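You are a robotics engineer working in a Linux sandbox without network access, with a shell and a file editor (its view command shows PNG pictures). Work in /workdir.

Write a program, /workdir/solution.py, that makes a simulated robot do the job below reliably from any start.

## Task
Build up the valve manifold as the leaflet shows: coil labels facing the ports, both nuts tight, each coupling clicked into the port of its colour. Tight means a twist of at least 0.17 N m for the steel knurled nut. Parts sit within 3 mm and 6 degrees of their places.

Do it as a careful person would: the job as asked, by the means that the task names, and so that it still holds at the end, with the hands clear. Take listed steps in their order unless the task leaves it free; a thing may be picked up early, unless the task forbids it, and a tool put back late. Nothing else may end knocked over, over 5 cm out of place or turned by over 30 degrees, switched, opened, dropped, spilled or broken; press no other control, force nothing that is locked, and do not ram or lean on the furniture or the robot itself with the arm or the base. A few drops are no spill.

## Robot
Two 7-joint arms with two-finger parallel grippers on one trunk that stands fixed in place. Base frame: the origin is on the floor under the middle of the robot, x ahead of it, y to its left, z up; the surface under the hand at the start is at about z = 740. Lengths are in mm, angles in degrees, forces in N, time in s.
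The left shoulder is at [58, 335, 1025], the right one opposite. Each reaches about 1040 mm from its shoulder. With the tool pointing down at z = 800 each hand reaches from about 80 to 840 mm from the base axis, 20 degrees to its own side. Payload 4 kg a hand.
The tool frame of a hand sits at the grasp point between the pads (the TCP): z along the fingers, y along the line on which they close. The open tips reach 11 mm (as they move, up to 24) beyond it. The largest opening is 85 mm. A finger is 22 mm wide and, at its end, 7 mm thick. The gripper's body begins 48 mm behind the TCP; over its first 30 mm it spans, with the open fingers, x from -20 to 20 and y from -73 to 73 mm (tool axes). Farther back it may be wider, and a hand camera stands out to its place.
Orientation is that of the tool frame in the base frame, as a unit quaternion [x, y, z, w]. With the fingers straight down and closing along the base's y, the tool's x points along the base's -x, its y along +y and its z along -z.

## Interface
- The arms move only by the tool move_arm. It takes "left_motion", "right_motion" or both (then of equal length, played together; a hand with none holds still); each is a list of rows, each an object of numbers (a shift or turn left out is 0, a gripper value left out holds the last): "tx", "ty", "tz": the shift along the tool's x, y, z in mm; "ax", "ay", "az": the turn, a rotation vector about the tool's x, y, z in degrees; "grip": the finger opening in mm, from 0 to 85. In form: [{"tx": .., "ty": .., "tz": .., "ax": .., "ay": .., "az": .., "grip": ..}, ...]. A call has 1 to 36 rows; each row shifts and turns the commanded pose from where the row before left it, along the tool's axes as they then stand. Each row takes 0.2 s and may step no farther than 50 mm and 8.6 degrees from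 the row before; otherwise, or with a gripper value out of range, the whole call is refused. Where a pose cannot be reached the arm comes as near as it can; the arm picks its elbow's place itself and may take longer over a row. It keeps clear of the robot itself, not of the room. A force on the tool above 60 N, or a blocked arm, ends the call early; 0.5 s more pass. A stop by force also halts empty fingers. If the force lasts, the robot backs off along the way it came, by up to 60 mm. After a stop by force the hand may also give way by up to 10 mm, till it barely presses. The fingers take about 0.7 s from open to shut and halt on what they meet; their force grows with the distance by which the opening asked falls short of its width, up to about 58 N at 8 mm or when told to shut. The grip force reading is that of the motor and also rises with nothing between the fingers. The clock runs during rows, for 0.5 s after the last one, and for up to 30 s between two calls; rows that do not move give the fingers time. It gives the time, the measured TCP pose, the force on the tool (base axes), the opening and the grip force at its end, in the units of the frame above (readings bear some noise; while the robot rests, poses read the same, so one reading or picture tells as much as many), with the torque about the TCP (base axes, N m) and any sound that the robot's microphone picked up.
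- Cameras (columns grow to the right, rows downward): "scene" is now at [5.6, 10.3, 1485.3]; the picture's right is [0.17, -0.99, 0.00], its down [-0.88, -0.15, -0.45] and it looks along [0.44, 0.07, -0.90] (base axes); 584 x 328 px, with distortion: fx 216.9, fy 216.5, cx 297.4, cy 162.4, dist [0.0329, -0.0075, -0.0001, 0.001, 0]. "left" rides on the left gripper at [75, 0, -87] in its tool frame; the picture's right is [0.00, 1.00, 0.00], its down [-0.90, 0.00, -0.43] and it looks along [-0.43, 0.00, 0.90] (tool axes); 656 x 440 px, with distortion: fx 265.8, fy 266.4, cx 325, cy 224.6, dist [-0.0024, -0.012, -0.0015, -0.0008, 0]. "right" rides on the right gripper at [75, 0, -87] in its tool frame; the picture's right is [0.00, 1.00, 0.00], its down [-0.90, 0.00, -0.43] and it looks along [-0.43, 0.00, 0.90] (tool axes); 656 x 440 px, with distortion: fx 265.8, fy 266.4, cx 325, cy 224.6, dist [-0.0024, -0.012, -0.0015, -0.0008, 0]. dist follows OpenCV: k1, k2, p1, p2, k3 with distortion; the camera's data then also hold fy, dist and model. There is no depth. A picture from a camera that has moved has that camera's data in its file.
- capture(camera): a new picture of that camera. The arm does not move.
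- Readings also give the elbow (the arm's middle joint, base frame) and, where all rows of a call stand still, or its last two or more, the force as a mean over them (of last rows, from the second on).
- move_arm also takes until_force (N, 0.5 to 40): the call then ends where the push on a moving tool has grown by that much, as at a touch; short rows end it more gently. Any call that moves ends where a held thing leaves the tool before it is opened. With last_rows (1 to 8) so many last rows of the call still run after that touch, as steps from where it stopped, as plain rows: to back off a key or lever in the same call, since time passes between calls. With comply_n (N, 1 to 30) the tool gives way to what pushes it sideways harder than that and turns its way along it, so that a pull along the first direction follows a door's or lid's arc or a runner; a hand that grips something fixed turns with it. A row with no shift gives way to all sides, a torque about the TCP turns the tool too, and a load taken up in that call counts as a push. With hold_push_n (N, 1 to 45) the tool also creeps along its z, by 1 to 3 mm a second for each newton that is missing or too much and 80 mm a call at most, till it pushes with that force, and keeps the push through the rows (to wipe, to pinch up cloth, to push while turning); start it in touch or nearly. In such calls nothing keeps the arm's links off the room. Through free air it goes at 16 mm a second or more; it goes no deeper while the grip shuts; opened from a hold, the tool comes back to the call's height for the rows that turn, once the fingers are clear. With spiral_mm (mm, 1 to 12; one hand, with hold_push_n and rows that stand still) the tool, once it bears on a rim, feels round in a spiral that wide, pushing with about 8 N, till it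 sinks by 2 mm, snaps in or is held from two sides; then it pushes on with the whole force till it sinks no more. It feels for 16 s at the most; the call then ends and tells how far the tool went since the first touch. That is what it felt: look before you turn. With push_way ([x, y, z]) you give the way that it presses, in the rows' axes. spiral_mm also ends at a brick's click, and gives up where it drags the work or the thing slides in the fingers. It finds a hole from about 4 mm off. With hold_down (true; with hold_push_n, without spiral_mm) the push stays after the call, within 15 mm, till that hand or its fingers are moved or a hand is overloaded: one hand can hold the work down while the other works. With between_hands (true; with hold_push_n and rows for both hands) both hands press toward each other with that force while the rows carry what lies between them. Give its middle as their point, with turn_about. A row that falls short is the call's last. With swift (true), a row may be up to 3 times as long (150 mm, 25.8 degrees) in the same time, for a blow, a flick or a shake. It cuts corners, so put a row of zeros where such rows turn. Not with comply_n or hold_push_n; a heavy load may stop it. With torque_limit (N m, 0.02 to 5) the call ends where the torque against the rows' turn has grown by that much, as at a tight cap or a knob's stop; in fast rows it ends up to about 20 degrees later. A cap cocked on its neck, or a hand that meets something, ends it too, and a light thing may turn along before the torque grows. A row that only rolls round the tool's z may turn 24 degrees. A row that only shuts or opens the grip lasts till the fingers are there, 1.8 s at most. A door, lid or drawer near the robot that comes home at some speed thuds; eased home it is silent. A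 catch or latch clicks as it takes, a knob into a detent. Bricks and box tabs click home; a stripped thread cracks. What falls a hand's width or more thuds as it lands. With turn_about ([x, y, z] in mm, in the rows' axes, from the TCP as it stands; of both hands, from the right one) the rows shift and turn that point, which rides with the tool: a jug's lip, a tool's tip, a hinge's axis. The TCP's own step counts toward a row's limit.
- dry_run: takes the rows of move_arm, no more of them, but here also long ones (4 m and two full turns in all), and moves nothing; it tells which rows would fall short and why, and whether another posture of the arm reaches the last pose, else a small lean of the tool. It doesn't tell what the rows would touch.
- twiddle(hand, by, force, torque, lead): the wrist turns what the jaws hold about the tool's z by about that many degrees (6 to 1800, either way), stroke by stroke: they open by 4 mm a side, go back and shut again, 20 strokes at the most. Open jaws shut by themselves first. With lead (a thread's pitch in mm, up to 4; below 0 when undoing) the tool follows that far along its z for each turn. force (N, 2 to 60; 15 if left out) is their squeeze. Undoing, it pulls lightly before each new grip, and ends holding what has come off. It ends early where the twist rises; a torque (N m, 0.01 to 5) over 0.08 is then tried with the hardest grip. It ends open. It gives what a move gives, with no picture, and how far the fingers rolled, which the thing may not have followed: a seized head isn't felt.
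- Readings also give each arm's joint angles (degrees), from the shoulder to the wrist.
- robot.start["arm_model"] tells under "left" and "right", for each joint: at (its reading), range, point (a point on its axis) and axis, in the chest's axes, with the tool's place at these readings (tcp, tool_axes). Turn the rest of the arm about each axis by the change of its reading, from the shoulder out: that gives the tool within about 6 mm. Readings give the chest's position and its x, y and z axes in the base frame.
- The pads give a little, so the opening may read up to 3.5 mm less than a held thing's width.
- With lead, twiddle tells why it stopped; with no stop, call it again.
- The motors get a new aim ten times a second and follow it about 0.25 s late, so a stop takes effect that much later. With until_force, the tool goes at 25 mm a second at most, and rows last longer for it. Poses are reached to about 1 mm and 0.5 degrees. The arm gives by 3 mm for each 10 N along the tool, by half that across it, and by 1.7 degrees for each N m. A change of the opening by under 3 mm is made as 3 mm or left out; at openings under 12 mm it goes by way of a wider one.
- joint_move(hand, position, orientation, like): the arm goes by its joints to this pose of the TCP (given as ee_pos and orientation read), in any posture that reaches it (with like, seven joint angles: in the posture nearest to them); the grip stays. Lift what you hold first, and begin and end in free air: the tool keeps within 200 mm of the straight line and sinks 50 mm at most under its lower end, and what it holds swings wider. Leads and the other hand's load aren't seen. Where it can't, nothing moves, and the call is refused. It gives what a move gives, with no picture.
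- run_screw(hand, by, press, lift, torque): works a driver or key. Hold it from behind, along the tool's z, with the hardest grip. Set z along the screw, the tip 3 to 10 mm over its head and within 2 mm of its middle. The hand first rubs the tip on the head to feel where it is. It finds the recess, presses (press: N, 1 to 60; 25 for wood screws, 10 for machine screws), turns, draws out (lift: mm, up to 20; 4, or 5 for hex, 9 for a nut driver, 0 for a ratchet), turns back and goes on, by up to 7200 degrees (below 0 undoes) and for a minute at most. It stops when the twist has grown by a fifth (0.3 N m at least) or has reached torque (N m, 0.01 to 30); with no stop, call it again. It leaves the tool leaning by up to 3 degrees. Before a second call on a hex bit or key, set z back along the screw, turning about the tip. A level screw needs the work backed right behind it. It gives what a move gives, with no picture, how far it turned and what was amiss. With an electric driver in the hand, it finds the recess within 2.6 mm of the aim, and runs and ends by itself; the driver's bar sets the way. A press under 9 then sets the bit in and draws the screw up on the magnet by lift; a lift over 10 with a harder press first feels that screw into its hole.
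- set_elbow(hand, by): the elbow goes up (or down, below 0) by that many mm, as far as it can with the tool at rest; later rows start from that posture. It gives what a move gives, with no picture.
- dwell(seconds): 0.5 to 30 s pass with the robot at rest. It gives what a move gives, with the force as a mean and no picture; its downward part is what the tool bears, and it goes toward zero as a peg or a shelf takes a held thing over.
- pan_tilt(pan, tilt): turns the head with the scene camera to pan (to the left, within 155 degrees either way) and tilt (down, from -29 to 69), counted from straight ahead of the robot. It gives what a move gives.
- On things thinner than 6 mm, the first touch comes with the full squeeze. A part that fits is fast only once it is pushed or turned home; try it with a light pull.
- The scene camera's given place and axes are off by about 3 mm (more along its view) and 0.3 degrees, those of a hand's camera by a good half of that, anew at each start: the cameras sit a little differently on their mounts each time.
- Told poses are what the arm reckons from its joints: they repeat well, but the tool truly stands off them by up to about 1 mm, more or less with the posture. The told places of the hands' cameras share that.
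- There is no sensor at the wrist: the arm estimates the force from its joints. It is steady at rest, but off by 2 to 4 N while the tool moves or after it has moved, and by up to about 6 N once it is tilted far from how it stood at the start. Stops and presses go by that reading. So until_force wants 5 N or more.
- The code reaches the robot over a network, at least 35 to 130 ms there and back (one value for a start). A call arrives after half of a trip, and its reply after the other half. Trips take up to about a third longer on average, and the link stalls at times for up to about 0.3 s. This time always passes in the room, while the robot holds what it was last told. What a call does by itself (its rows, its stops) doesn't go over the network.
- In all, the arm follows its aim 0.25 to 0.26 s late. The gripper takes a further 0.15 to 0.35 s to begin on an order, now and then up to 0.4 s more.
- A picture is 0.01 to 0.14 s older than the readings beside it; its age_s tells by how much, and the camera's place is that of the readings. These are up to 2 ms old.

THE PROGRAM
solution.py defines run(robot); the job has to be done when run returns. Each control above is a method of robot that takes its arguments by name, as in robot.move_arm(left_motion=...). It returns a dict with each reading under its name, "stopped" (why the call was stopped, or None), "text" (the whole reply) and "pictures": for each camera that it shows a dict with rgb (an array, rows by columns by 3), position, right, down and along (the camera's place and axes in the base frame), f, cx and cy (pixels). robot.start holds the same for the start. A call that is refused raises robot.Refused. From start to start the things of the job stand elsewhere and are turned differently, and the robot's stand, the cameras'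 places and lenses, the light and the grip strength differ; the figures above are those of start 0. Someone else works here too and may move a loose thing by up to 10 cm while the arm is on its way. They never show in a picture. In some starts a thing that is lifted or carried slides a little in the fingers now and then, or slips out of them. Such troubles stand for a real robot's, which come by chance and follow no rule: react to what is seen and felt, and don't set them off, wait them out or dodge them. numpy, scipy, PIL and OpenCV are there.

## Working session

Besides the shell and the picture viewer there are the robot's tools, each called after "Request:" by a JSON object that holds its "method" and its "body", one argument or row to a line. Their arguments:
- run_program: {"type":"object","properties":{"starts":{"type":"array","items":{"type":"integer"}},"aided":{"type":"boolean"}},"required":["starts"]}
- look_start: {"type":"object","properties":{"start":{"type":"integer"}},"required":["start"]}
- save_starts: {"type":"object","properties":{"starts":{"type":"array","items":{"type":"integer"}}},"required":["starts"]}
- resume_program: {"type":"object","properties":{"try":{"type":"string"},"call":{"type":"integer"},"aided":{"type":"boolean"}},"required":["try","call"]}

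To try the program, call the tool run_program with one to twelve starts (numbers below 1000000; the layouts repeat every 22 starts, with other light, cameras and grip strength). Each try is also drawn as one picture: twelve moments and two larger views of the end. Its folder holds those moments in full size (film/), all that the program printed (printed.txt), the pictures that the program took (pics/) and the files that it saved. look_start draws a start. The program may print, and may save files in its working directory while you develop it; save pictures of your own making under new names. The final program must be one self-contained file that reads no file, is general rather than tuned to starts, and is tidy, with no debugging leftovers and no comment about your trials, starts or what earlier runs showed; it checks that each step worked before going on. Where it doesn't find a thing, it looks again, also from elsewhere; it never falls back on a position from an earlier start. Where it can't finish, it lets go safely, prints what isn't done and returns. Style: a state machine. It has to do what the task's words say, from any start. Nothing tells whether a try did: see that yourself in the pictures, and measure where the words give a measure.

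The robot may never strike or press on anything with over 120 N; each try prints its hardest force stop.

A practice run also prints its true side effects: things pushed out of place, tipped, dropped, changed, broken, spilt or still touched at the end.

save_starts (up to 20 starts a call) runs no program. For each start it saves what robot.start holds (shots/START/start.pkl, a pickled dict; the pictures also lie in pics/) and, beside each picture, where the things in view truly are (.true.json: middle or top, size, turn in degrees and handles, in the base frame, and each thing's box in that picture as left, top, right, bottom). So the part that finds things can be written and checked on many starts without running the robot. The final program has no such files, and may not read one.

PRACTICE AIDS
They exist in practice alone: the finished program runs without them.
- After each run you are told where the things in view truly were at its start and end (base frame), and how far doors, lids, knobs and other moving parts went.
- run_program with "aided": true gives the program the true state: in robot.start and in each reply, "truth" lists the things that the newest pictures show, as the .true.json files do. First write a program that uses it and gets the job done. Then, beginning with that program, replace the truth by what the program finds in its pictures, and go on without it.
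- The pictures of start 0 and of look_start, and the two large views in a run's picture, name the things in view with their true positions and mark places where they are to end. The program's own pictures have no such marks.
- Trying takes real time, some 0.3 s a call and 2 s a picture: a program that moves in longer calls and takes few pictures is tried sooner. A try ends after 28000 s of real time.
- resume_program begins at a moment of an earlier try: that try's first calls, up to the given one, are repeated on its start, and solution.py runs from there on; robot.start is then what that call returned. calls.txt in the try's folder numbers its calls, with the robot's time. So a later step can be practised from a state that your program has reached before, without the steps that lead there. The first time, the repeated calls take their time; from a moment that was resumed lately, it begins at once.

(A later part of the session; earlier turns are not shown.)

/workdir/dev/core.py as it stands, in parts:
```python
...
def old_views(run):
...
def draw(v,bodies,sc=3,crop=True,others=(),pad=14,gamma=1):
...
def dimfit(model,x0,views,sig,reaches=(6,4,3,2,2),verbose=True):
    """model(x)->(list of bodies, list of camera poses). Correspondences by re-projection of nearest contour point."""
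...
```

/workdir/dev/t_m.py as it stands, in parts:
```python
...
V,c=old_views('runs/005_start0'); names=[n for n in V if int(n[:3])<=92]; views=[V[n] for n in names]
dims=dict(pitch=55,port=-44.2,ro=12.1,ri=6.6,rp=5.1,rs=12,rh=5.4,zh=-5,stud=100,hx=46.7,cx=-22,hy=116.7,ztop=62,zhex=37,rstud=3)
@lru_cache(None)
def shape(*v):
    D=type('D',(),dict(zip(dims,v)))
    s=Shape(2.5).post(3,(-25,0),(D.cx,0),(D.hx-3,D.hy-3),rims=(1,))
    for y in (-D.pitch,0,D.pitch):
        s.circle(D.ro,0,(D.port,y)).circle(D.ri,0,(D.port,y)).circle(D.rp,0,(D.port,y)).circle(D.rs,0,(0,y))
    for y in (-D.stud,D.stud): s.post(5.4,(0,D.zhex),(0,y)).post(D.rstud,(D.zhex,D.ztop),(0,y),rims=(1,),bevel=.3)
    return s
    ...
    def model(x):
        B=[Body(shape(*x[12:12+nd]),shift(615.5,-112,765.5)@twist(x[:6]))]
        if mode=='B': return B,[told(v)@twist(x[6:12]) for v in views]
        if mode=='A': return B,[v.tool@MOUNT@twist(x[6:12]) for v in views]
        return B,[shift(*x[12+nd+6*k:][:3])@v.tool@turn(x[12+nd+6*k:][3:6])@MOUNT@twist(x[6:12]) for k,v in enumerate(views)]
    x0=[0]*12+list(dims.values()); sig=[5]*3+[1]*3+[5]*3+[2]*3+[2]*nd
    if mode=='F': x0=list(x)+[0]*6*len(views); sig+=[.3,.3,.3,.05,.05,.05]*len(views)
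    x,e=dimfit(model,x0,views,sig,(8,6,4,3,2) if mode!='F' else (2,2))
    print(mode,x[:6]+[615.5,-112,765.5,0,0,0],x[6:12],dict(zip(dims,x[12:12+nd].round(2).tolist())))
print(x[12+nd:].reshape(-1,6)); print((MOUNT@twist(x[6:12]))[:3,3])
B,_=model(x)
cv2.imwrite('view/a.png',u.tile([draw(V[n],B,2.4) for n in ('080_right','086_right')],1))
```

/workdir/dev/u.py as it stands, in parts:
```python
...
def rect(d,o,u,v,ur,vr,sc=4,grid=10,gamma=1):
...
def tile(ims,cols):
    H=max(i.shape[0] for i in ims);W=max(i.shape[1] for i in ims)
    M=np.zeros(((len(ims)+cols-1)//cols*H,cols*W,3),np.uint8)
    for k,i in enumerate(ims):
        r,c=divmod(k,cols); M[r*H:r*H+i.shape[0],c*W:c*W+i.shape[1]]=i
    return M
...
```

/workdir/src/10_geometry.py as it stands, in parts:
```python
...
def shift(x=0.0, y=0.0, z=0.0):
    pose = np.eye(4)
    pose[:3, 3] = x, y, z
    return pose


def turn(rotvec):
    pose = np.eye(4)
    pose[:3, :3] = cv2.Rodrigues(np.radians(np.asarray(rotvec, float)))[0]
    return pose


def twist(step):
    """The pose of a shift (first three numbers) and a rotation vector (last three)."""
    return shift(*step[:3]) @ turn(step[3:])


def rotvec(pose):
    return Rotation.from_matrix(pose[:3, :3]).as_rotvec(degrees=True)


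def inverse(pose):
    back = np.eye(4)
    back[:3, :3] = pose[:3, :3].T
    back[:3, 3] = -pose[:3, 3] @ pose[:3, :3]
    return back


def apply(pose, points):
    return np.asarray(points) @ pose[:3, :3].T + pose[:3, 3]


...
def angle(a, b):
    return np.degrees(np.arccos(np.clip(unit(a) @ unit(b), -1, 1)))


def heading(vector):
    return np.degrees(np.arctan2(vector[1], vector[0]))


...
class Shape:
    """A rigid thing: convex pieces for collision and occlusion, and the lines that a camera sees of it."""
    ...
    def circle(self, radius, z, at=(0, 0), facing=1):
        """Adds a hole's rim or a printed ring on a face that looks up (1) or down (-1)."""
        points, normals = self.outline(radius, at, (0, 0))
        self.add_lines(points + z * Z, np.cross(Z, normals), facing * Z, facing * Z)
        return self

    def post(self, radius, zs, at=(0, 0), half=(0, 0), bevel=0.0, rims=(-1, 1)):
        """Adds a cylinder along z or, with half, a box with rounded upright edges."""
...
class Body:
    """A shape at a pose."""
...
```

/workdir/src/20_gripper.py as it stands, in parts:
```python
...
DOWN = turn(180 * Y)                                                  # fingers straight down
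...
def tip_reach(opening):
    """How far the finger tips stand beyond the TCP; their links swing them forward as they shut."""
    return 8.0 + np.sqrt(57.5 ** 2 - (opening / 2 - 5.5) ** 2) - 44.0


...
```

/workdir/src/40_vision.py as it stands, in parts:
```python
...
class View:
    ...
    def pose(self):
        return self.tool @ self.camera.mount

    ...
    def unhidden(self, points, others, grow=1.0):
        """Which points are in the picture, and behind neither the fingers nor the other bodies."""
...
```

View /workdir/view/a.png

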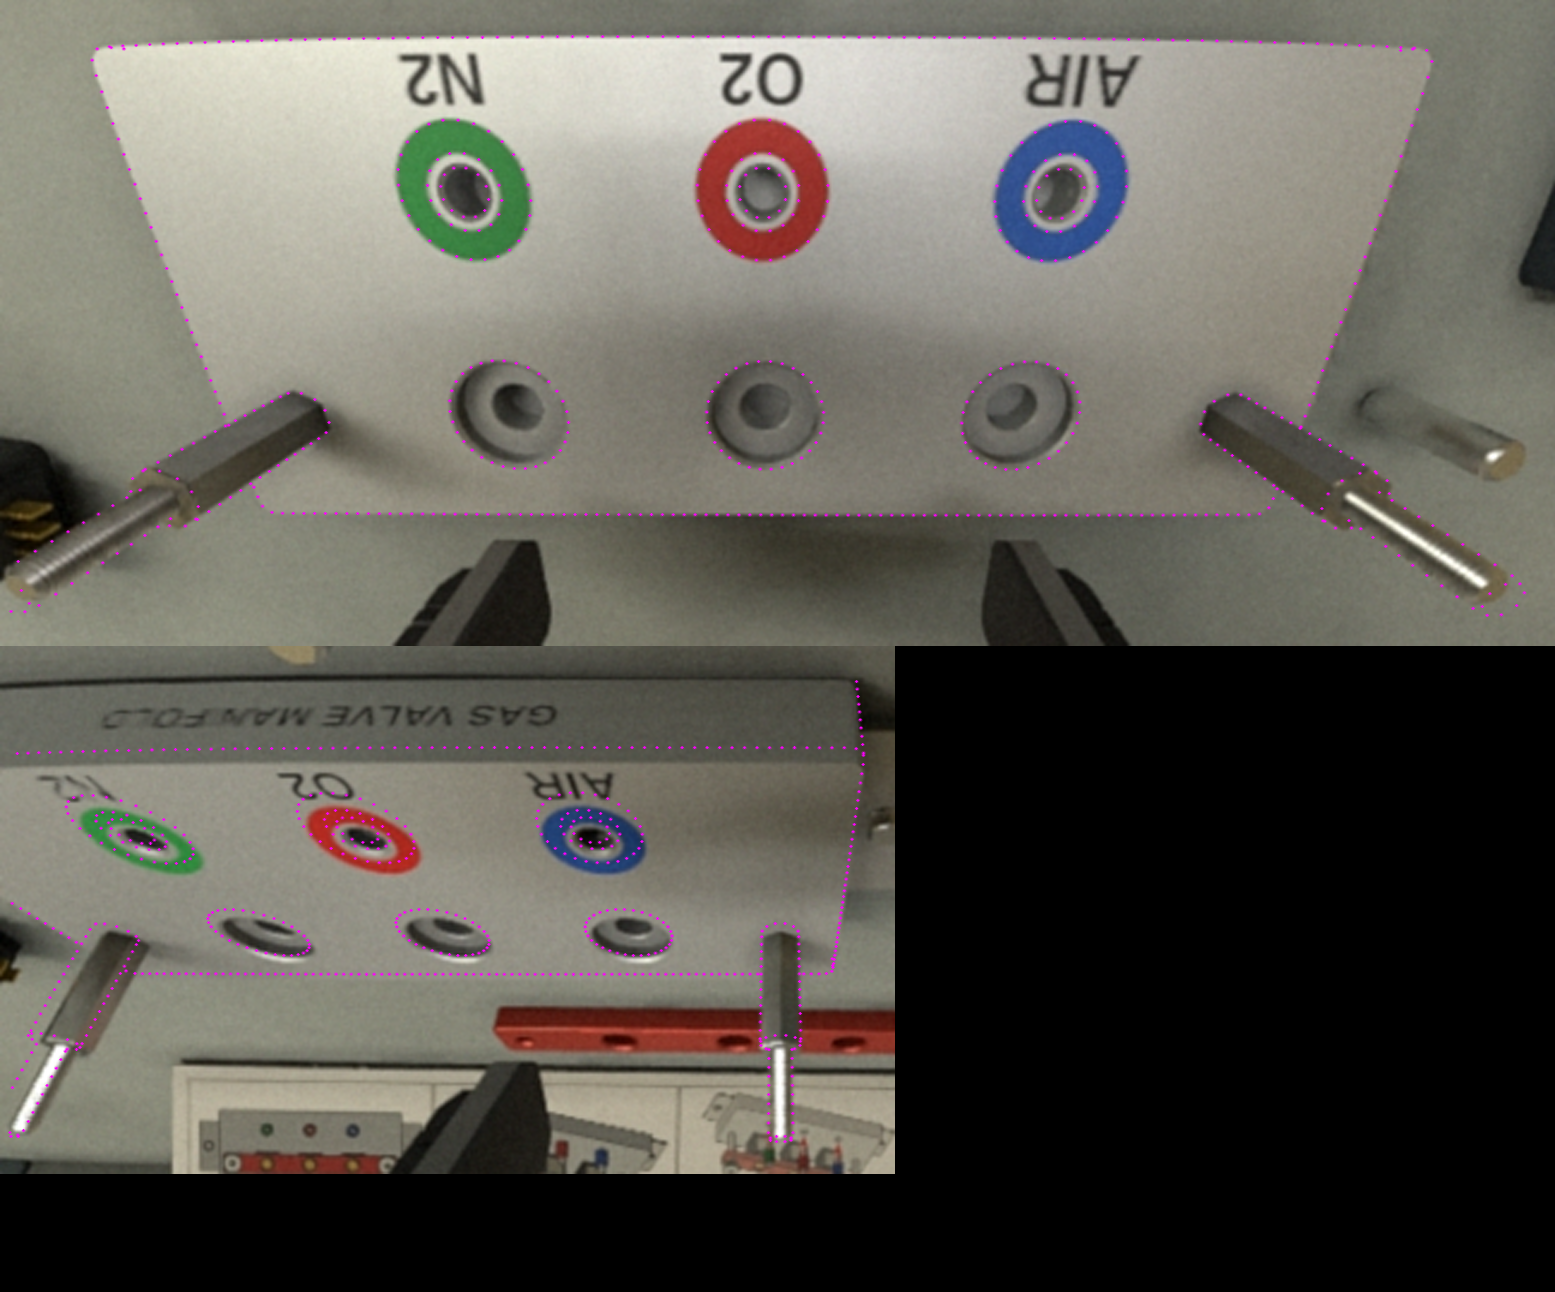

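```bash
cd /workdir; python3 - <<'E'
s=open('dev/t_m.py').read()
s=s.replace("dict(pitch=55,port=-44.2,ro=12.1,ri=6.6,rp=5.1,rs=12,rh=5.4,zh=-5,stud=100,hx=46.7,cx=-22,hy=116.7,ztop=62,zhex=37,rstud=3)","dict(pitch=54,port=-44,ro=11.9,ri=6.6,rp=5.1,rs=12.4,rh=5.4,zh=-5,stud=98,hx=46,cx=-22,hy=115,ztop=58,zhex=34.5,rstud=3)")
s=s.replace("615.5,-112,765.5","617,-110,768").replace("x0=[0]*12+","x0=[0]*6+[3.2,-1,-.5,-.2,0,0]+").replace("(8,6,4,3,2)","(5,3,2,2)").replace("(-25,0)","(-28,0)")
s=s.replace("print(x[12+nd:].reshape(-1,6));","print(x[12+nd:].reshape(-1,6).std(0));")
s=s[:s.index("cv2.imwrite")]+'''
import pickle; pickle.dump({n:V[n].pose for n in names},open('/tmp/poses.pkl','wb')); print(x[6:12].tolist())
def R(n,z):
    v=V[n]; d=dict(v.d); P=v.pose; d.update(position=P[:3,3],right=P[:3,0],down=P[:3,1],along=P[:3,2])
    return u.rect(d,apply(B[0].pose,[0,0,z]),[0,1,0],[1,0,0],(-70,70),(-15,15),12,2)
cv2.imwrite('view/a.png',u.tile([R('080_right',z) for z in (0,-5,-13)],1))
'''
open('dev/t_m.py','w').write(s)
E
python3 dev/t_m.py | grep -v mad
```

```text
B [ 616.34 -110.14  769.78    0.01    0.24   -0.03] [ 2.89 -0.25 -2.11 -0.12 -0.   -0.01] {'pitch': 54.07, 'port': -44.15, 'ro': 11.84, 'ri': 6.64, 'rp': 4.38, 'rs': 12.45, 'rh': 5.4, 'zh': -5.0, 'stud': 98.24, 'hx': 46.12, 'cx': -22.05, 'hy': 114.97, 'ztop': 57.66, 'zhex': 34.46, 'rstud': 3.02}
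A [ 617.13 -110.05  770.11    0.06    0.1     0.12] [ 2.96 -0.2  -2.13 -0.24  0.03 -0.15] {'pitch': 54.0, 'port': -44.04, 'ro': 11.85, 'ri': 6.61, 'rp': 4.36, 'rs': 12.41, 'rh': 5.4, 'zh': -5.0, 'stud': 98.12, 'hx': 46.05, 'cx': -21.97, 'hy': 114.92, 'ztop': 57.81, 'zhex': 34.45, 'rstud': 3.01}
F [ 617.14 -110.07  770.14    0.01    0.08    0.09] [ 2.97 -0.03 -2.2  -0.19  0.02 -0.14] {'pitch': 54.03, 'port': -44.05, 'ro': 11.83, 'ri': 6.62, 'rp': 4.32, 'rs': 12.37, 'rh': 5.4, 'zh': -5.0, 'stud': 98.12, 'hx': 46.08, 'cx': -22.0, 'hy': 114.99, 'ztop': 57.75, 'zhex': 34.53, 'rstud': 2.97}
[0.13 0.1  0.1  0.01 0.01 0.02]
[ 75.97   2.97 -89.28]
[2.9710810274723083, -0.027762735210178233, -2.2003358311250274, -0.18687651616678747, 0.01835864083810646, -0.1391330485788862]
```

View /workdir/view/a.png

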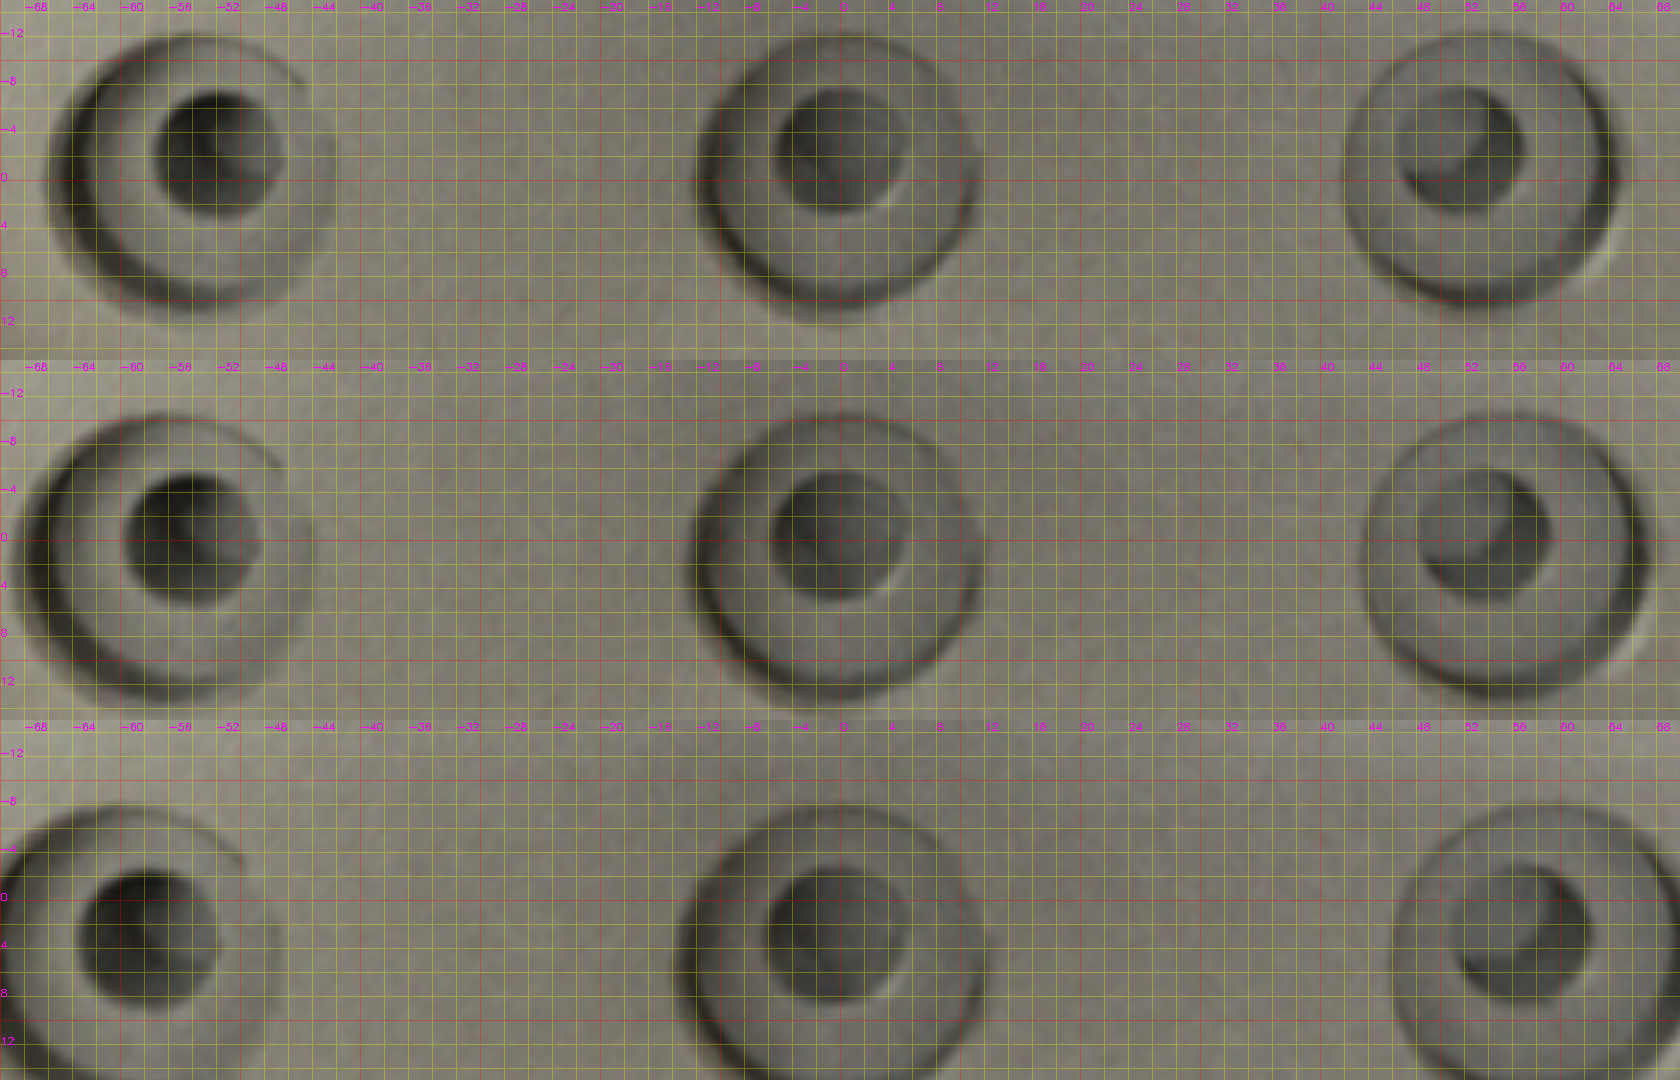

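```bash
cd /workdir
cat > dev/t_p.py <<'E'
from core import *
V,c=old_views('runs/005_start0'); W,c2=old_views('runs/004_start0')
M=MOUNT@twist([2.971,-0.028,-2.2,-0.187,0.018,-0.139]); c['right'].mount=M; c2['right'].mount=M
def R(v,o,a,b,ar,br,sc,g,gamma=1):
    d=dict(v.d); P=v.pose; d.update(position=P[:3,3],right=P[:3,0],down=P[:3,1],along=P[:3,2]); return u.rect(d,o,a,b,ar,br,sc,g,gamma)
def ax(a): return turn(a*Z)[:3,0],turn(a*Z)[:3,1]
ims=[R(W['043_left'],[464,305,748],*ax(-61),(-28,28),(-14,14),11,2),R(W['046_left'],[624,133,748],*ax(-93),(-28,28),(-14,14),11,2),R(W['046_left'],[675,199,748],*ax(142),(-28,28),(-14,14),11,2)]
a=np.hstack(ims)
ims=[R(W['034_right'],[421,-99,776],*ax(101),(-22,22),(-32,32),8,5,.5),R(W['034_right'],[421,-99,758],*ax(101),(-22,22),(-32,32),8,5,.5),R(W['036_right'],[458,-354,758],ax(10)[1],-Z,(-32,32),(-32,32),8,5,.5),R(W['041_right'],[631,-475,740],Y,-Z,(-16,16),(-34,14),11,2,.7),R(W['034_right'],[427,0,740],X,-Z,(-16,16),(-70,10),6.5,5,.7)]
b=u.tile(ims,5)[:,:]; b=np.hstack([np.pad(i,((0,530-i.shape[0]),(0,0),(0,0))) for i in ims])
cc=R(V['040_right'],[736,-33,752],*ax(-91),(-115,115),(-20,20),8,5)
cv2.imwrite('view/a.png',np.vstack([np.pad(i,((0,0),(0,1850-i.shape[1]),(0,0))) for i in (a,b,cc)]))
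# finger tips
for n in ('080_right','097_right','099_right','101_right','103_right','105_right','108_right'):
    v=V[n]; T=v.tool; im=R(v,apply(T,[11,0,0]),T[:3,1],T[:3,2],(-60,60),(-10,30),10,0).astype(float).mean(2)
    w={'097':60.4,'099':40.5,'101':24.5,'103':10.4,'105':0}.get(n[:3],85.2); r=[]
    for y in (-w/2-3,w/2+3):
        k=int((y+60)*10); pr=np.gradient(cv2.GaussianBlur(im[:,k-10:k+10].mean(1),(0,0),3).ravel()); r.append(np.argmax(pr[120:])/10+2)
    z=int((r[0]+10)*10); pr=np.abs(np.gradient(cv2.GaussianBlur(im[z-15:z-5].mean(0),(0,0),3).ravel()))
    for y in (-w/2-6.3,-w/2,w/2,w/2+6.3):
        k=int((y+60)*10); r.append((np.argmax(pr[k-20:k+20])+k-20)/10-60)
    print(w,np.array(r),tip_reach(w).round(2))
E
python3 dev/t_p.py
```

```text
85.2 [  7.3   7.5 -48.8 -40.7  41.1  49.3] 7.93
60.4 [ 15.2  15.3 -36.4 -28.8  29.3  36.7] 15.92
40.5 [ 18.8  19.1 -26.5 -19.3  19.8  26.8] 19.58
24.5 [ 20.2  20.5 -18.6 -11.6  12.1  18.8] 21.1
10.4 [ 20.5  20.7 -11.5  -4.9   5.3  11.8] 21.5
0 [20.3 20.3 -5.4 -0.8 -0.8  5.7] 21.24
85.2 [  7.2   7.5 -48.8 -40.8  41.1  49.3] 7.93
```

View /workdir/view/a.png

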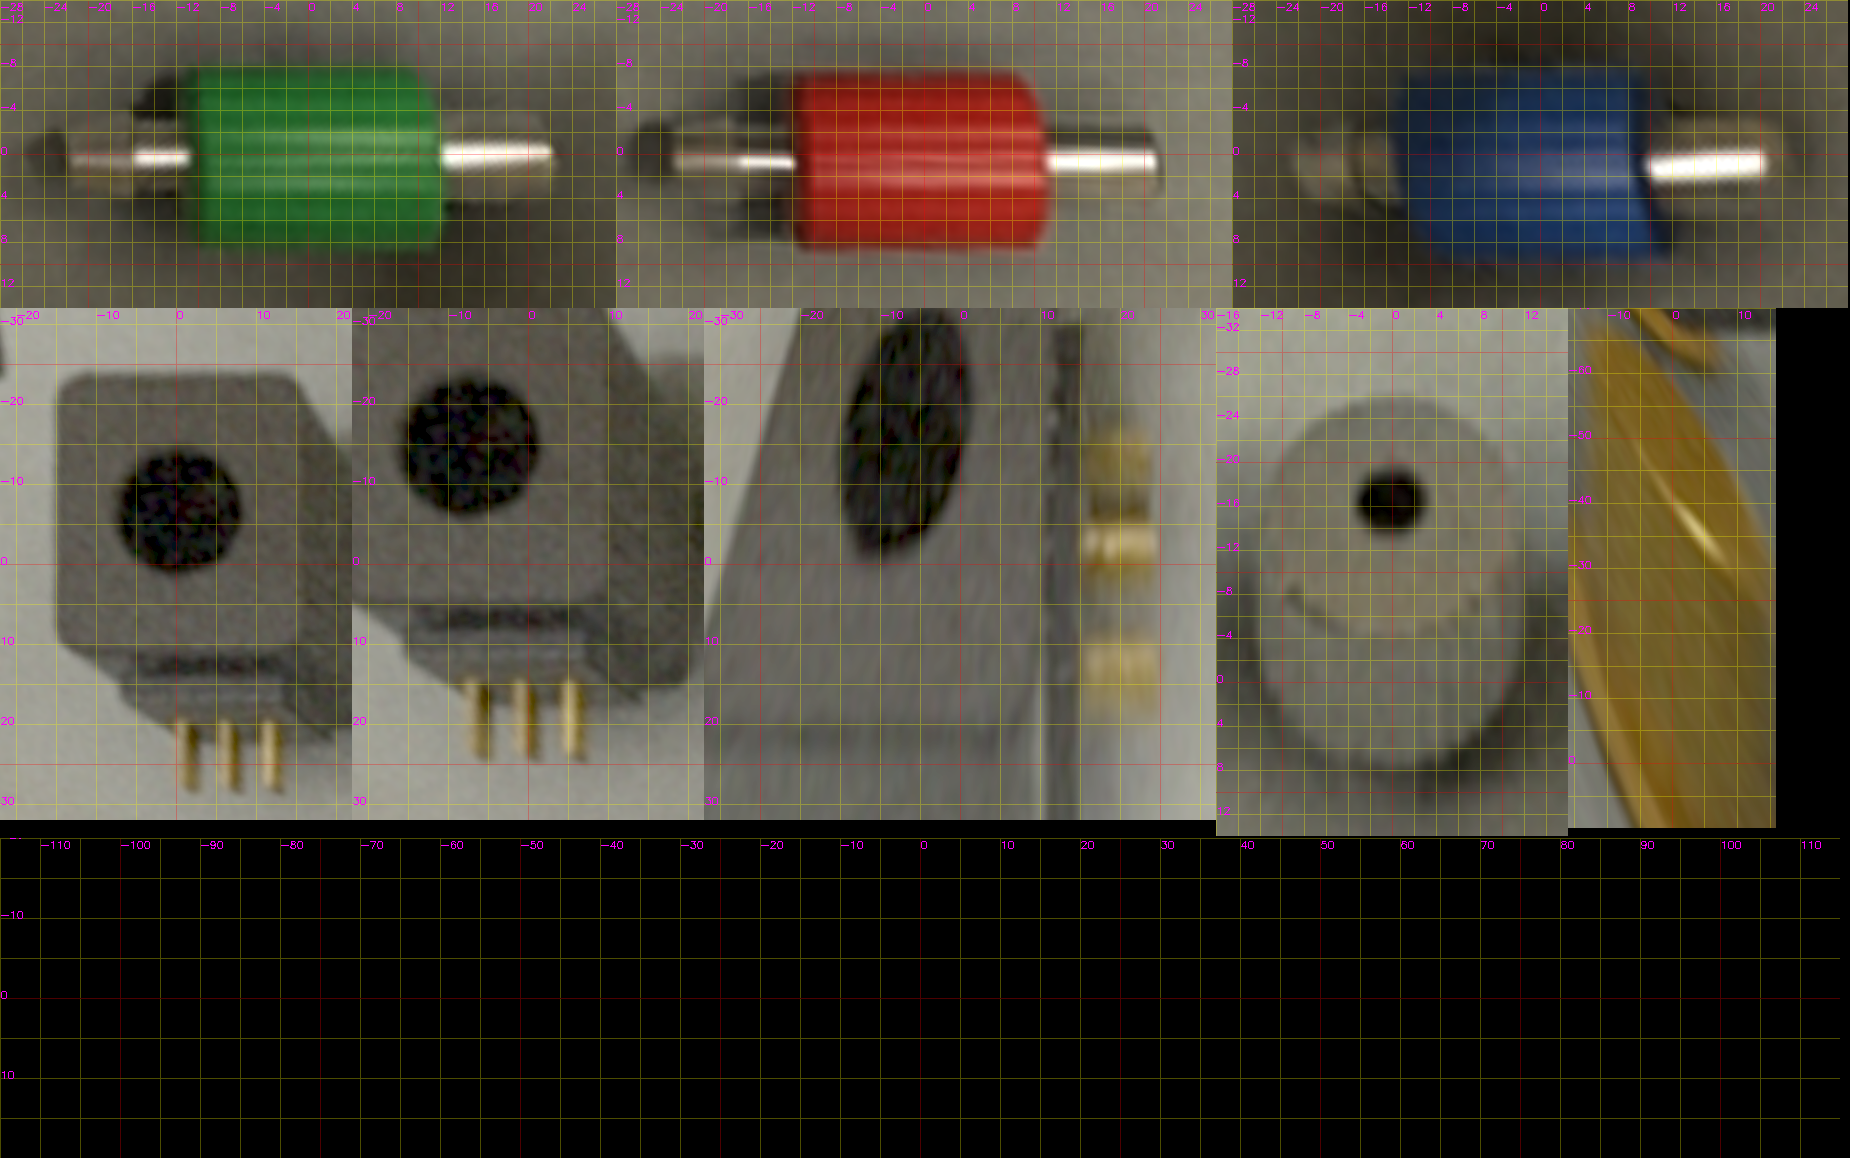

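```bash
cd /workdir; cat > dev/t_p.py <<'E'
from core import *
V,c=old_views('runs/005_start0'); W,c2=old_views('runs/004_start0')
M=MOUNT@twist([2.971,-0.028,-2.2,-0.187,0.018,-0.139]); c['right'].mount=M; c2['right'].mount=M
views=[V[n] for n in V if int(n[:3])<=108]+[W[n] for n in W if 'right' in n and int(n[:3])>=28]
P=[v.pose for v in views]
ims=[]
def go(name,pose,dims,mk,maxd=300):
    vs=[v for v in views if norm(v.eye-pose[:3,3])<maxd and v.unhidden(pose[None,:3,3],())[0]]; PP=[v.tool@M for v in vs]
    sh=lru_cache(None)(lambda *v: mk(type('D',(),dict(zip(dims,v)))))
    model=lambda x:([Body(sh(*x[3:]),shift(x[0],x[1])@pose@turn(x[2]*Z))],PP)
    x,e=dimfit(model,[0,0,0]+list(dims.values()),vs,[3,3,1]+[1]*len(dims),(3,3,2,2),False)
    print(name,len(vs),x[:3],dict(zip(dims,x[3:].round(2).tolist())))
    vs.sort(key=lambda v:norm(v.eye-pose[:3,3]))
    for v in vs[:3]+vs[-2:]: ims.append(draw(v,model(x)[0],360,gamma=.7))
go('tube',shift(472,33,740),dict(r=7.2,rf=10.7,hf=5,h=50),lambda D:Shape().post(D.rf,(0,D.hf),bevel=.3).post(D.r,(D.hf,D.h),bevel=.6,rims=(1,)))
go('nut',shift(479,-28,740),dict(r=12,h=17,z=6,rh=3.2,rc=7),lambda D:Shape().post(D.r,(D.z,D.h),bevel=.3).post(D.rc,(0,D.z),rims=(-1,)).circle(D.rh,D.h))
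go('plunger',shift(519,-90,740),dict(r=5,h=36,b=.5),lambda D:Shape().post(D.r,(0,D.h),bevel=D.b))
go('coil',shift(421,-99,740)@turn(101*Z)@shift(0,-6.5),dict(a=16,b=18,r=4,h=36,rh=7.6,cw=10,cd=22,z0=8,z1=28),lambda D:Shape().post(D.r,(0,D.h),half=(D.a-D.r,D.b-D.r),bevel=.3).circle(D.rh,D.h).post(1,(D.z0,D.z1),(0,D.cd-3),(D.cw-1,2)))
def bar(D):
    s=Shape().post(D.r,(0,D.h),half=(D.a-D.r,D.b-D.r),bevel=.3)
    for x in (-D.p,0,D.p): s.circle(D.rh,D.h,(x,0))
    for x in (-D.q,D.q): s.circle(D.rs,D.h,(x,0))
    return s
go('bar',shift(736,-33,740)@turn(-91*Z),dict(a=110,b=13,r=4,h=12,p=54,q=98,rh=8.5,rs=4),bar)
def holder(D):
    s=Shape().post(D.r,(0,D.h),half=(D.a-D.r,D.b-D.r),bevel=.3)
    for x in (-D.p,0,D.p): s.circle(D.rh,D.h,(x,D.q)).circle(D.rs,D.h,(x,-D.q))
    return s
go('holder',shift(555,145,740)@turn(-90*Z),dict(a=72,b=40,r=6,h=18,p=48,q=21,rh=5.5,rs=5.5),holder)
cv2.imwrite('view/a.png',u.tile(ims,5)[:, :])
E
python3 dev/t_p.py; grep -l leaflet shots/*/pics/*.true.json | head -30 | xargs grep -oh '{"name": "manifold leaflet[^}]*}' | cut -c1-170 | sort -u; cat shots/*/pics/*.true.json | grep -o '"name": "[^"]*"' | sort | uniq -c
```

```text
tube 3 [-0.24 -0.99  0.  ] {'r': 7.36, 'rf': 11.02, 'hf': 5.2, 'h': 50.3}
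nut 10 [-0.09 -0.21  0.  ] {'r': 11.61, 'h': 16.99, 'z': 5.67, 'rh': 2.97, 'rc': 6.84}
plunger 15 [-0.01 -0.52  0.  ] {'r': 4.9, 'h': 36.0, 'b': 0.5}
coil 4 [ 0.27 -0.35  0.51] {'a': 16.05, 'b': 17.85, 'r': 4.38, 'h': 35.71, 'rh': 7.74, 'cw': 10.17, 'cd': 22.06, 'z0': 7.97, 'z1': 28.19}
bar 5 [-0.34 -0.22 -0.22] {'a': 110.06, 'b': 13.14, 'r': 4.88, 'h': 11.68, 'p': 54.0, 'q': 97.92, 'rh': 8.6, 'rs': 4.08}
holder 2 [-0.57 -1.16  0.18] {'a': 71.27, 'b': 40.25, 'r': 6.17, 'h': 18.33, 'p': 47.94, 'q': 21.65, 'rh': 4.62, 'rs': 5.28}
    234 "name": "black solenoid coil"
     78 "name": "blue outlet coupling"
    234 "name": "brass core tube"
     78 "name": "green outlet coupling"
     78 "name": "red clamp bar"
     78 "name": "red outlet coupling"
    156 "name": "steel knurled nut"
     78 "name": "valve parts holder"
    231 "name": "valve plunger"
```

View /workdir/view/a.png

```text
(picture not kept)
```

```bash
cd /workdir
sed -i 's/return 8.0 + np.sqrt/return 7.4 + np.sqrt/' src/20_gripper.py
cat > dev/logger.py <<'E'


# ---- development logging
import pickle as _pickle, time as _time
class Logged:
    def __init__(s,robot):
        s._r=robot; s.start=robot.start; s.Refused=robot.Refused; s.n=0; s.f=open('calls.pkl','wb'); s.npic=0
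        _pickle.dump(('start',{},{k:v for k,v in robot.start.items() if k!='pictures'}),s.f)
    def __getattr__(s,name):
        def call(**k):
            t=_time.time(); L=getattr(s._r,name)(**k); s.n+=1
            _pickle.dump((name,k,{a:b for a,b in L.items() if a!='pictures'}),s.f); s.f.flush()
            if L.get('truth'): s.truth=L['truth']
            if name=='capture': print(f'   #{s.n} capture {k["camera"]} pic{s.npic}'); s.npic+=1; return L
            h=k.get('hand') or ('left' if 'left_motion' in k else 'right')
            extra=[l for l in L['text'].split('\n') if not l.startswith(('time','left_','right_','chest','head pan','left joints allow','right joints allow'))]
            opts={a:(len(b) if 'motion' in a else np.round(b,2).tolist()) for a,b in k.items() if a!='hand'}
            if h+'_ee_pos' in L:
                R=Rotation.from_quat(L[h+'_orientation']).as_matrix()
                print(f"   #{s.n} t={L['time']} {'' if name=='move_arm' else name} {h[0]} {str(opts).replace(chr(39),'').replace(h+'_motion: ','')} p={L[h+'_ee_pos']} yaw={heading(R[:,1])-90:.1f} tilt={angle(R[:,2],-Z):.1f} F={L[h+'_contact_force']} T={L[h+'_ft_torque']} o={L[h+'_opening']} g={L[h+'_gripper_force']} j={[round(j) for j in L[h+'_joint angles']]} rt={_time.time()-t:.1f}".replace(', ',','),*extra)
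            else: print(f'   #{s.n} {name}',*extra)
            return L
        return call
E
cat > dev/x1.py <<'E'
class A:
    def __init__(s,r,h): s.r=r;s.h=h;s.L=r.start;s.aim=s.pose
    @property
    def pose(s):
        T=shift(*s.L[s.h+'_ee_pos']); T[:3,:3]=Rotation.from_quat(s.L[s.h+'_orientation']).as_matrix(); return T
    def rows(s,rows,**k):
        s.L=s.r.move_arm(**{s.h+'_motion':rows},**k)
        if s.L['stopped'] or 'hold_push_n' in k or 'comply_n' in k: s.aim=s.pose
        return s.L
    def go(s,T,step=45,grip=None,rest=0,**k):
        d,a=gap(s.aim,T); n=int(max(1,np.ceil(d/step),np.ceil(a/8.3))); rv=rotvec(inverse(s.aim)@T)/n; dp=(T[:3,3]-s.aim[:3,3])/n; R=s.aim; rows=[]
        for i in range(n):
            rows.append(dict(zip(('tx','ty','tz','ax','ay','az'),np.r_[dp@R[:3,:3],rv].tolist()))); R=R@turn(rv)
        if grip is not None: rows[0]['grip']=grip
        rows+=[dict(tx=0)]*rest; s.aim=T
        for i in range(0,len(rows),36):
            if s.rows(rows[i:i+36],**k)['stopped']: break
        return s.L
    def grip(s,g): return s.rows([dict(grip=g)])
    def snap(s): return s.r.capture(camera=s.h)
    def up(s,z=890): T=s.aim.copy(); T[2,3]=z; s.go(T,step=25)
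    def over(s,T,z=890,**k): T=T.copy(); T[2,3]=z; s.go(T,**k)
def tool(x,y,tipz,yaw=0,w=10): return shift(x,y,tipz+tip_reach(w))@turn(yaw*Z)@DOWN
def pick(a,T,w,g=0):
    a.over(T,grip=w+14); a.go(shift(z=12)@T,step=25); a.go(T,step=5); a.snap(); a.grip(g); a.snap(); a.up()
def put(a,T,w,above,force=10,**k):
    a.over(T); a.go(shift(z=above)@T,step=20,rest=2); a.snap(); print('  want',T[:3,3].round(1)); a.go(shift(z=-5)@T,step=2,until_force=force,**k); a.rows([dict(tx=0)]*3); a.snap(); a.grip(w+8); a.snap(); a.up()
MX,MY=617.1,-110.1
E
cat src/*.py dev/logger.py dev/x1.py > solution.py; cat >> solution.py <<'E'
def run(robot):
    r=Logged(robot); a=A(r,'right'); b=A(r,'left')
    b.go(shift(400,450,1050)@DOWN)
    a.go(tool(500,-260,780),grip=10); a.go(tool(500,-260,745),step=10,rest=2); a.go(tool(500,-260,734),step=.5,until_force=6); a.rows([dict(tx=0)]*3)
    for i in range(5): a.go(shift(z=.7)@a.aim,rest=3)
    a.up()
    for (x,y),k,off in zip(((488,-152),(519,-90.5),(625,49)),(-1,0,1),(0,1,1.8)):
        pick(a,tool(x,y,740+22),10); put(a,tool(MX,MY+54*k+off,770-15+22),10,14)
    for (x,y),k,off in zip(((417,117),(427,0),(471.8,32.2)),(-1,0,1),(0,1,1.8)):
        pick(a,tool(x,y,740+30,w=14),14); put(a,tool(MX,MY+54*k+off,770-5+30,w=14),14,32)
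    a.snap()
E
```

```text
(no output)
```

Request:
{"method": "run_program", "body": {
  "starts": [0],
  "aided": true
}}

```text
start 0: the program ran to its end; ended at 126 s after 108 calls; force stops 0; side effects: none; picture: runs/006_start0/film.png
truly, at the start (base frame, mm): valve plunger middle [488.0, -152.0, 758.0], turned 24.0 degrees; brass core tube middle [417.0, 117.0, 765.0], turned 82.0 degrees; black solenoid coil middle [652.0, -322.0, 758.0], turned -7.0 degrees; valve plunger middle [625.0, 49.0, 758.0], turned 47.0 degrees; brass core tube middle [427.0, 0.0, 765.0], turned 38.0 degrees; black solenoid coil middle [458.0, -354.0, 758.0], turned 10.0 degrees; valve plunger middle [519.0, -90.0, 758.0], turned -125.0 degrees; brass core tube middle [472.0, 33.0, 765.0], turned 2.0 degrees; black solenoid coil middle [421.0, -99.0, 758.0], turned 101.0 degrees; red clamp bar middle [736.0, -33.0, 746.0], turned -91.0 degrees; blue outlet coupling middle [675.0, 199.0, 748.0], turned 142.0 degrees; red outlet coupling middle [624.0, 133.0, 748.0], turned -93.0 degrees; green outlet coupling middle [464.0, 305.0, 748.0], turned -61.0 degrees; steel knurled nut middle [479.0, -28.0, 748.0], turned 47.0 degrees; steel knurled nut middle [631.0, -475.0, 748.0], turned 13.0 degrees; valve parts holder middle [555.0, 145.0, 749.0], turned -90.0 degrees
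truly, at the end (base frame, mm): valve plunger middle [617.0, -164.0, 774.0], turned 24.0 degrees; brass core tube middle [617.0, -163.0, 790.0], turned 81.0 degrees; black solenoid coil middle [652.0, -322.0, 758.0], turned -7.0 degrees; valve plunger middle [617.0, -56.0, 774.0], turned 57.0 degrees; brass core tube middle [617.0, -109.0, 790.0], turned 38.0 degrees; black solenoid coil middle [458.0, -354.0, 758.0], turned 10.0 degrees; valve plunger middle [617.0, -109.0, 774.0], turned -125.0 degrees; brass core tube middle [617.0, -56.0, 790.0], turned 0.0 degrees; black solenoid coil middle [421.0, -99.0, 758.0], turned 101.0 degrees; red clamp bar middle [736.0, -33.0, 746.0], turned -91.0 degrees; blue outlet coupling middle [675.0, 199.0, 748.0], turned 142.0 degrees; red outlet coupling middle [624.0, 133.0, 748.0], turned -93.0 degrees; green outlet coupling middle [464.0, 305.0, 748.0], turned -61.0 degrees; steel knurled nut middle [479.0, -28.0, 748.0], turned 47.0 degrees; steel knurled nut middle [631.0, -475.0, 748.0], turned 13.0 degrees; valve parts holder middle [555.0, 145.0, 749.0], turned -90.0 degrees
 as the tool got
   #87 t=104.6  r {3} p=[616.8,-109.2,817.1] yaw=0.0 tilt=0.2 F=[-1.0,-0.4,2.3] T=[0.14,-0.13,0.26] o=14.8 g=58.0 j=[5,57,-37,68,34,65,137] rt=1.1
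   #88 capture right pic23
   #89 t=106.3  r {1} p=[616.6,-108.1,816.9] yaw=0.0 tilt=0.2 F=[0.8,0.6,1.6] T=[0.13,-0.04,0.14] o=22.4 g=0.0 j=[5,57,-37,68,34,65,137] rt=1.0
   #90 capture right pic24
   #91 t=107.7  r {3} p=[616.1,-108.8,890.0] yaw=0.0 tilt=0.2 F=[-1.2,-0.2,0.8] T=[0.23,-0.21,-0.02] o=22.4 g=0.1 j=[5,52,-39,64,31,73,139] rt=0.6
   #92 t=109.2  r {5} p=[471.8,32.7,890.5] yaw=-0.0 tilt=0.4 F=[-0.7,1.5,0.2] T=[-0.14,-0.1,0.14] o=27.5 g=0.1 j=[21,46,-39,77,30,67,117] rt=0.7
   #93 t=110.6  r {4} p=[471.4,32.9,802.2] yaw=0.0 tilt=0.3 F=[-0.3,-0.1,1.5] T=[0.15,-0.06,0.14] o=27.5 g=0.0 j=[22,53,-36,82,34,57,114] rt=0.8
   #94 t=111.7  r {3} p=[471.2,33.1,790.9] yaw=0.0 tilt=0.3 F=[-1.9,0.4,0.9] T=[0.03,-0.28,0.22] o=27.5 g=0.0 j=[22,54,-35,82,34,56,114] rt=0.5
   #95 capture right pic25
   #96 t=113.1  r {1} p=[471.1,33.0,790.8] yaw=0.0 tilt=0.3 F=[-1.8,0.2,0.9] T=[0.04,-0.26,0.22] o=14.8 g=57.7 j=[22,54,-35,82,34,56,114] rt=0.9
   #97 capture right pic26
   #98 t=114.6  r {4} p=[472.1,33.4,890.7] yaw=0.0 tilt=0.3 F=[-0.2,-0.3,-1.1] T=[0.19,-0.09,-0.03] o=14.8 g=57.6 j=[21,46,-39,76,30,68,117] rt=1.3
   #99 t=116.0  r {4} p=[616.9,-53.6,889.1] yaw=0.0 tilt=0.4 F=[-2.9,1.5,-0.5] T=[-0.16,-0.33,0.16] o=14.8 g=57.5 j=[12,56,-38,56,31,77,137] rt=1.2
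   #100 t=117.5  r {5} p=[617.4,-53.3,847.7] yaw=0.0 tilt=0.3 F=[-2.1,0.3,-0.1] T=[0.05,-0.39,0.13] o=14.8 g=57.8 j=[11,58,-37,59,32,72,136] rt=1.4
   #101 capture right pic27
  want [617.1 -54.3 815.9]
   #102 t=122.1  r {19,until_force: 10} p=[616.7,-54.2,819.2] yaw=0.0 tilt=0.3 F=[-1.5,0.6,-2.0] T=[-0.09,-0.11,0.22] o=14.8 g=57.4 j=[11,60,-36,61,33,69,135] rt=4.2 stopped in row 19 (right hand): the force on the tool changed by as much as was asked; the commanded pose now lies on the row's line, as far along as the tool got
   #103 t=123.2  r {3} p=[616.7,-54.0,819.4] yaw=0.0 tilt=0.4 F=[-1.1,-0.8,-1.7] T=[-0.18,-0.15,0.21] o=14.8 g=57.4 j=[12,60,-36,61,33,69,135] rt=1.2
   #104 capture right pic28
   #105 t=124.4  r {1} p=[616.5,-53.1,819.6] yaw=-0.0 tilt=0.4 F=[0.0,1.3,1.0] T=[-0.15,-0.03,0.16] o=22.4 g=0.0 j=[11,60,-36,61,33,69,135] rt=0.9
   #106 capture right pic29
   #107 t=125.8  r {3} p=[616.7,-54.3,890.2] yaw=-0.0 tilt=0.3 F=[-0.9,-0.6,-0.4] T=[0.23,-0.17,0.01] o=22.4 g=0.0 j=[11,55,-38,57,31,77,137] rt=0.7
   #108 capture right pic30
```

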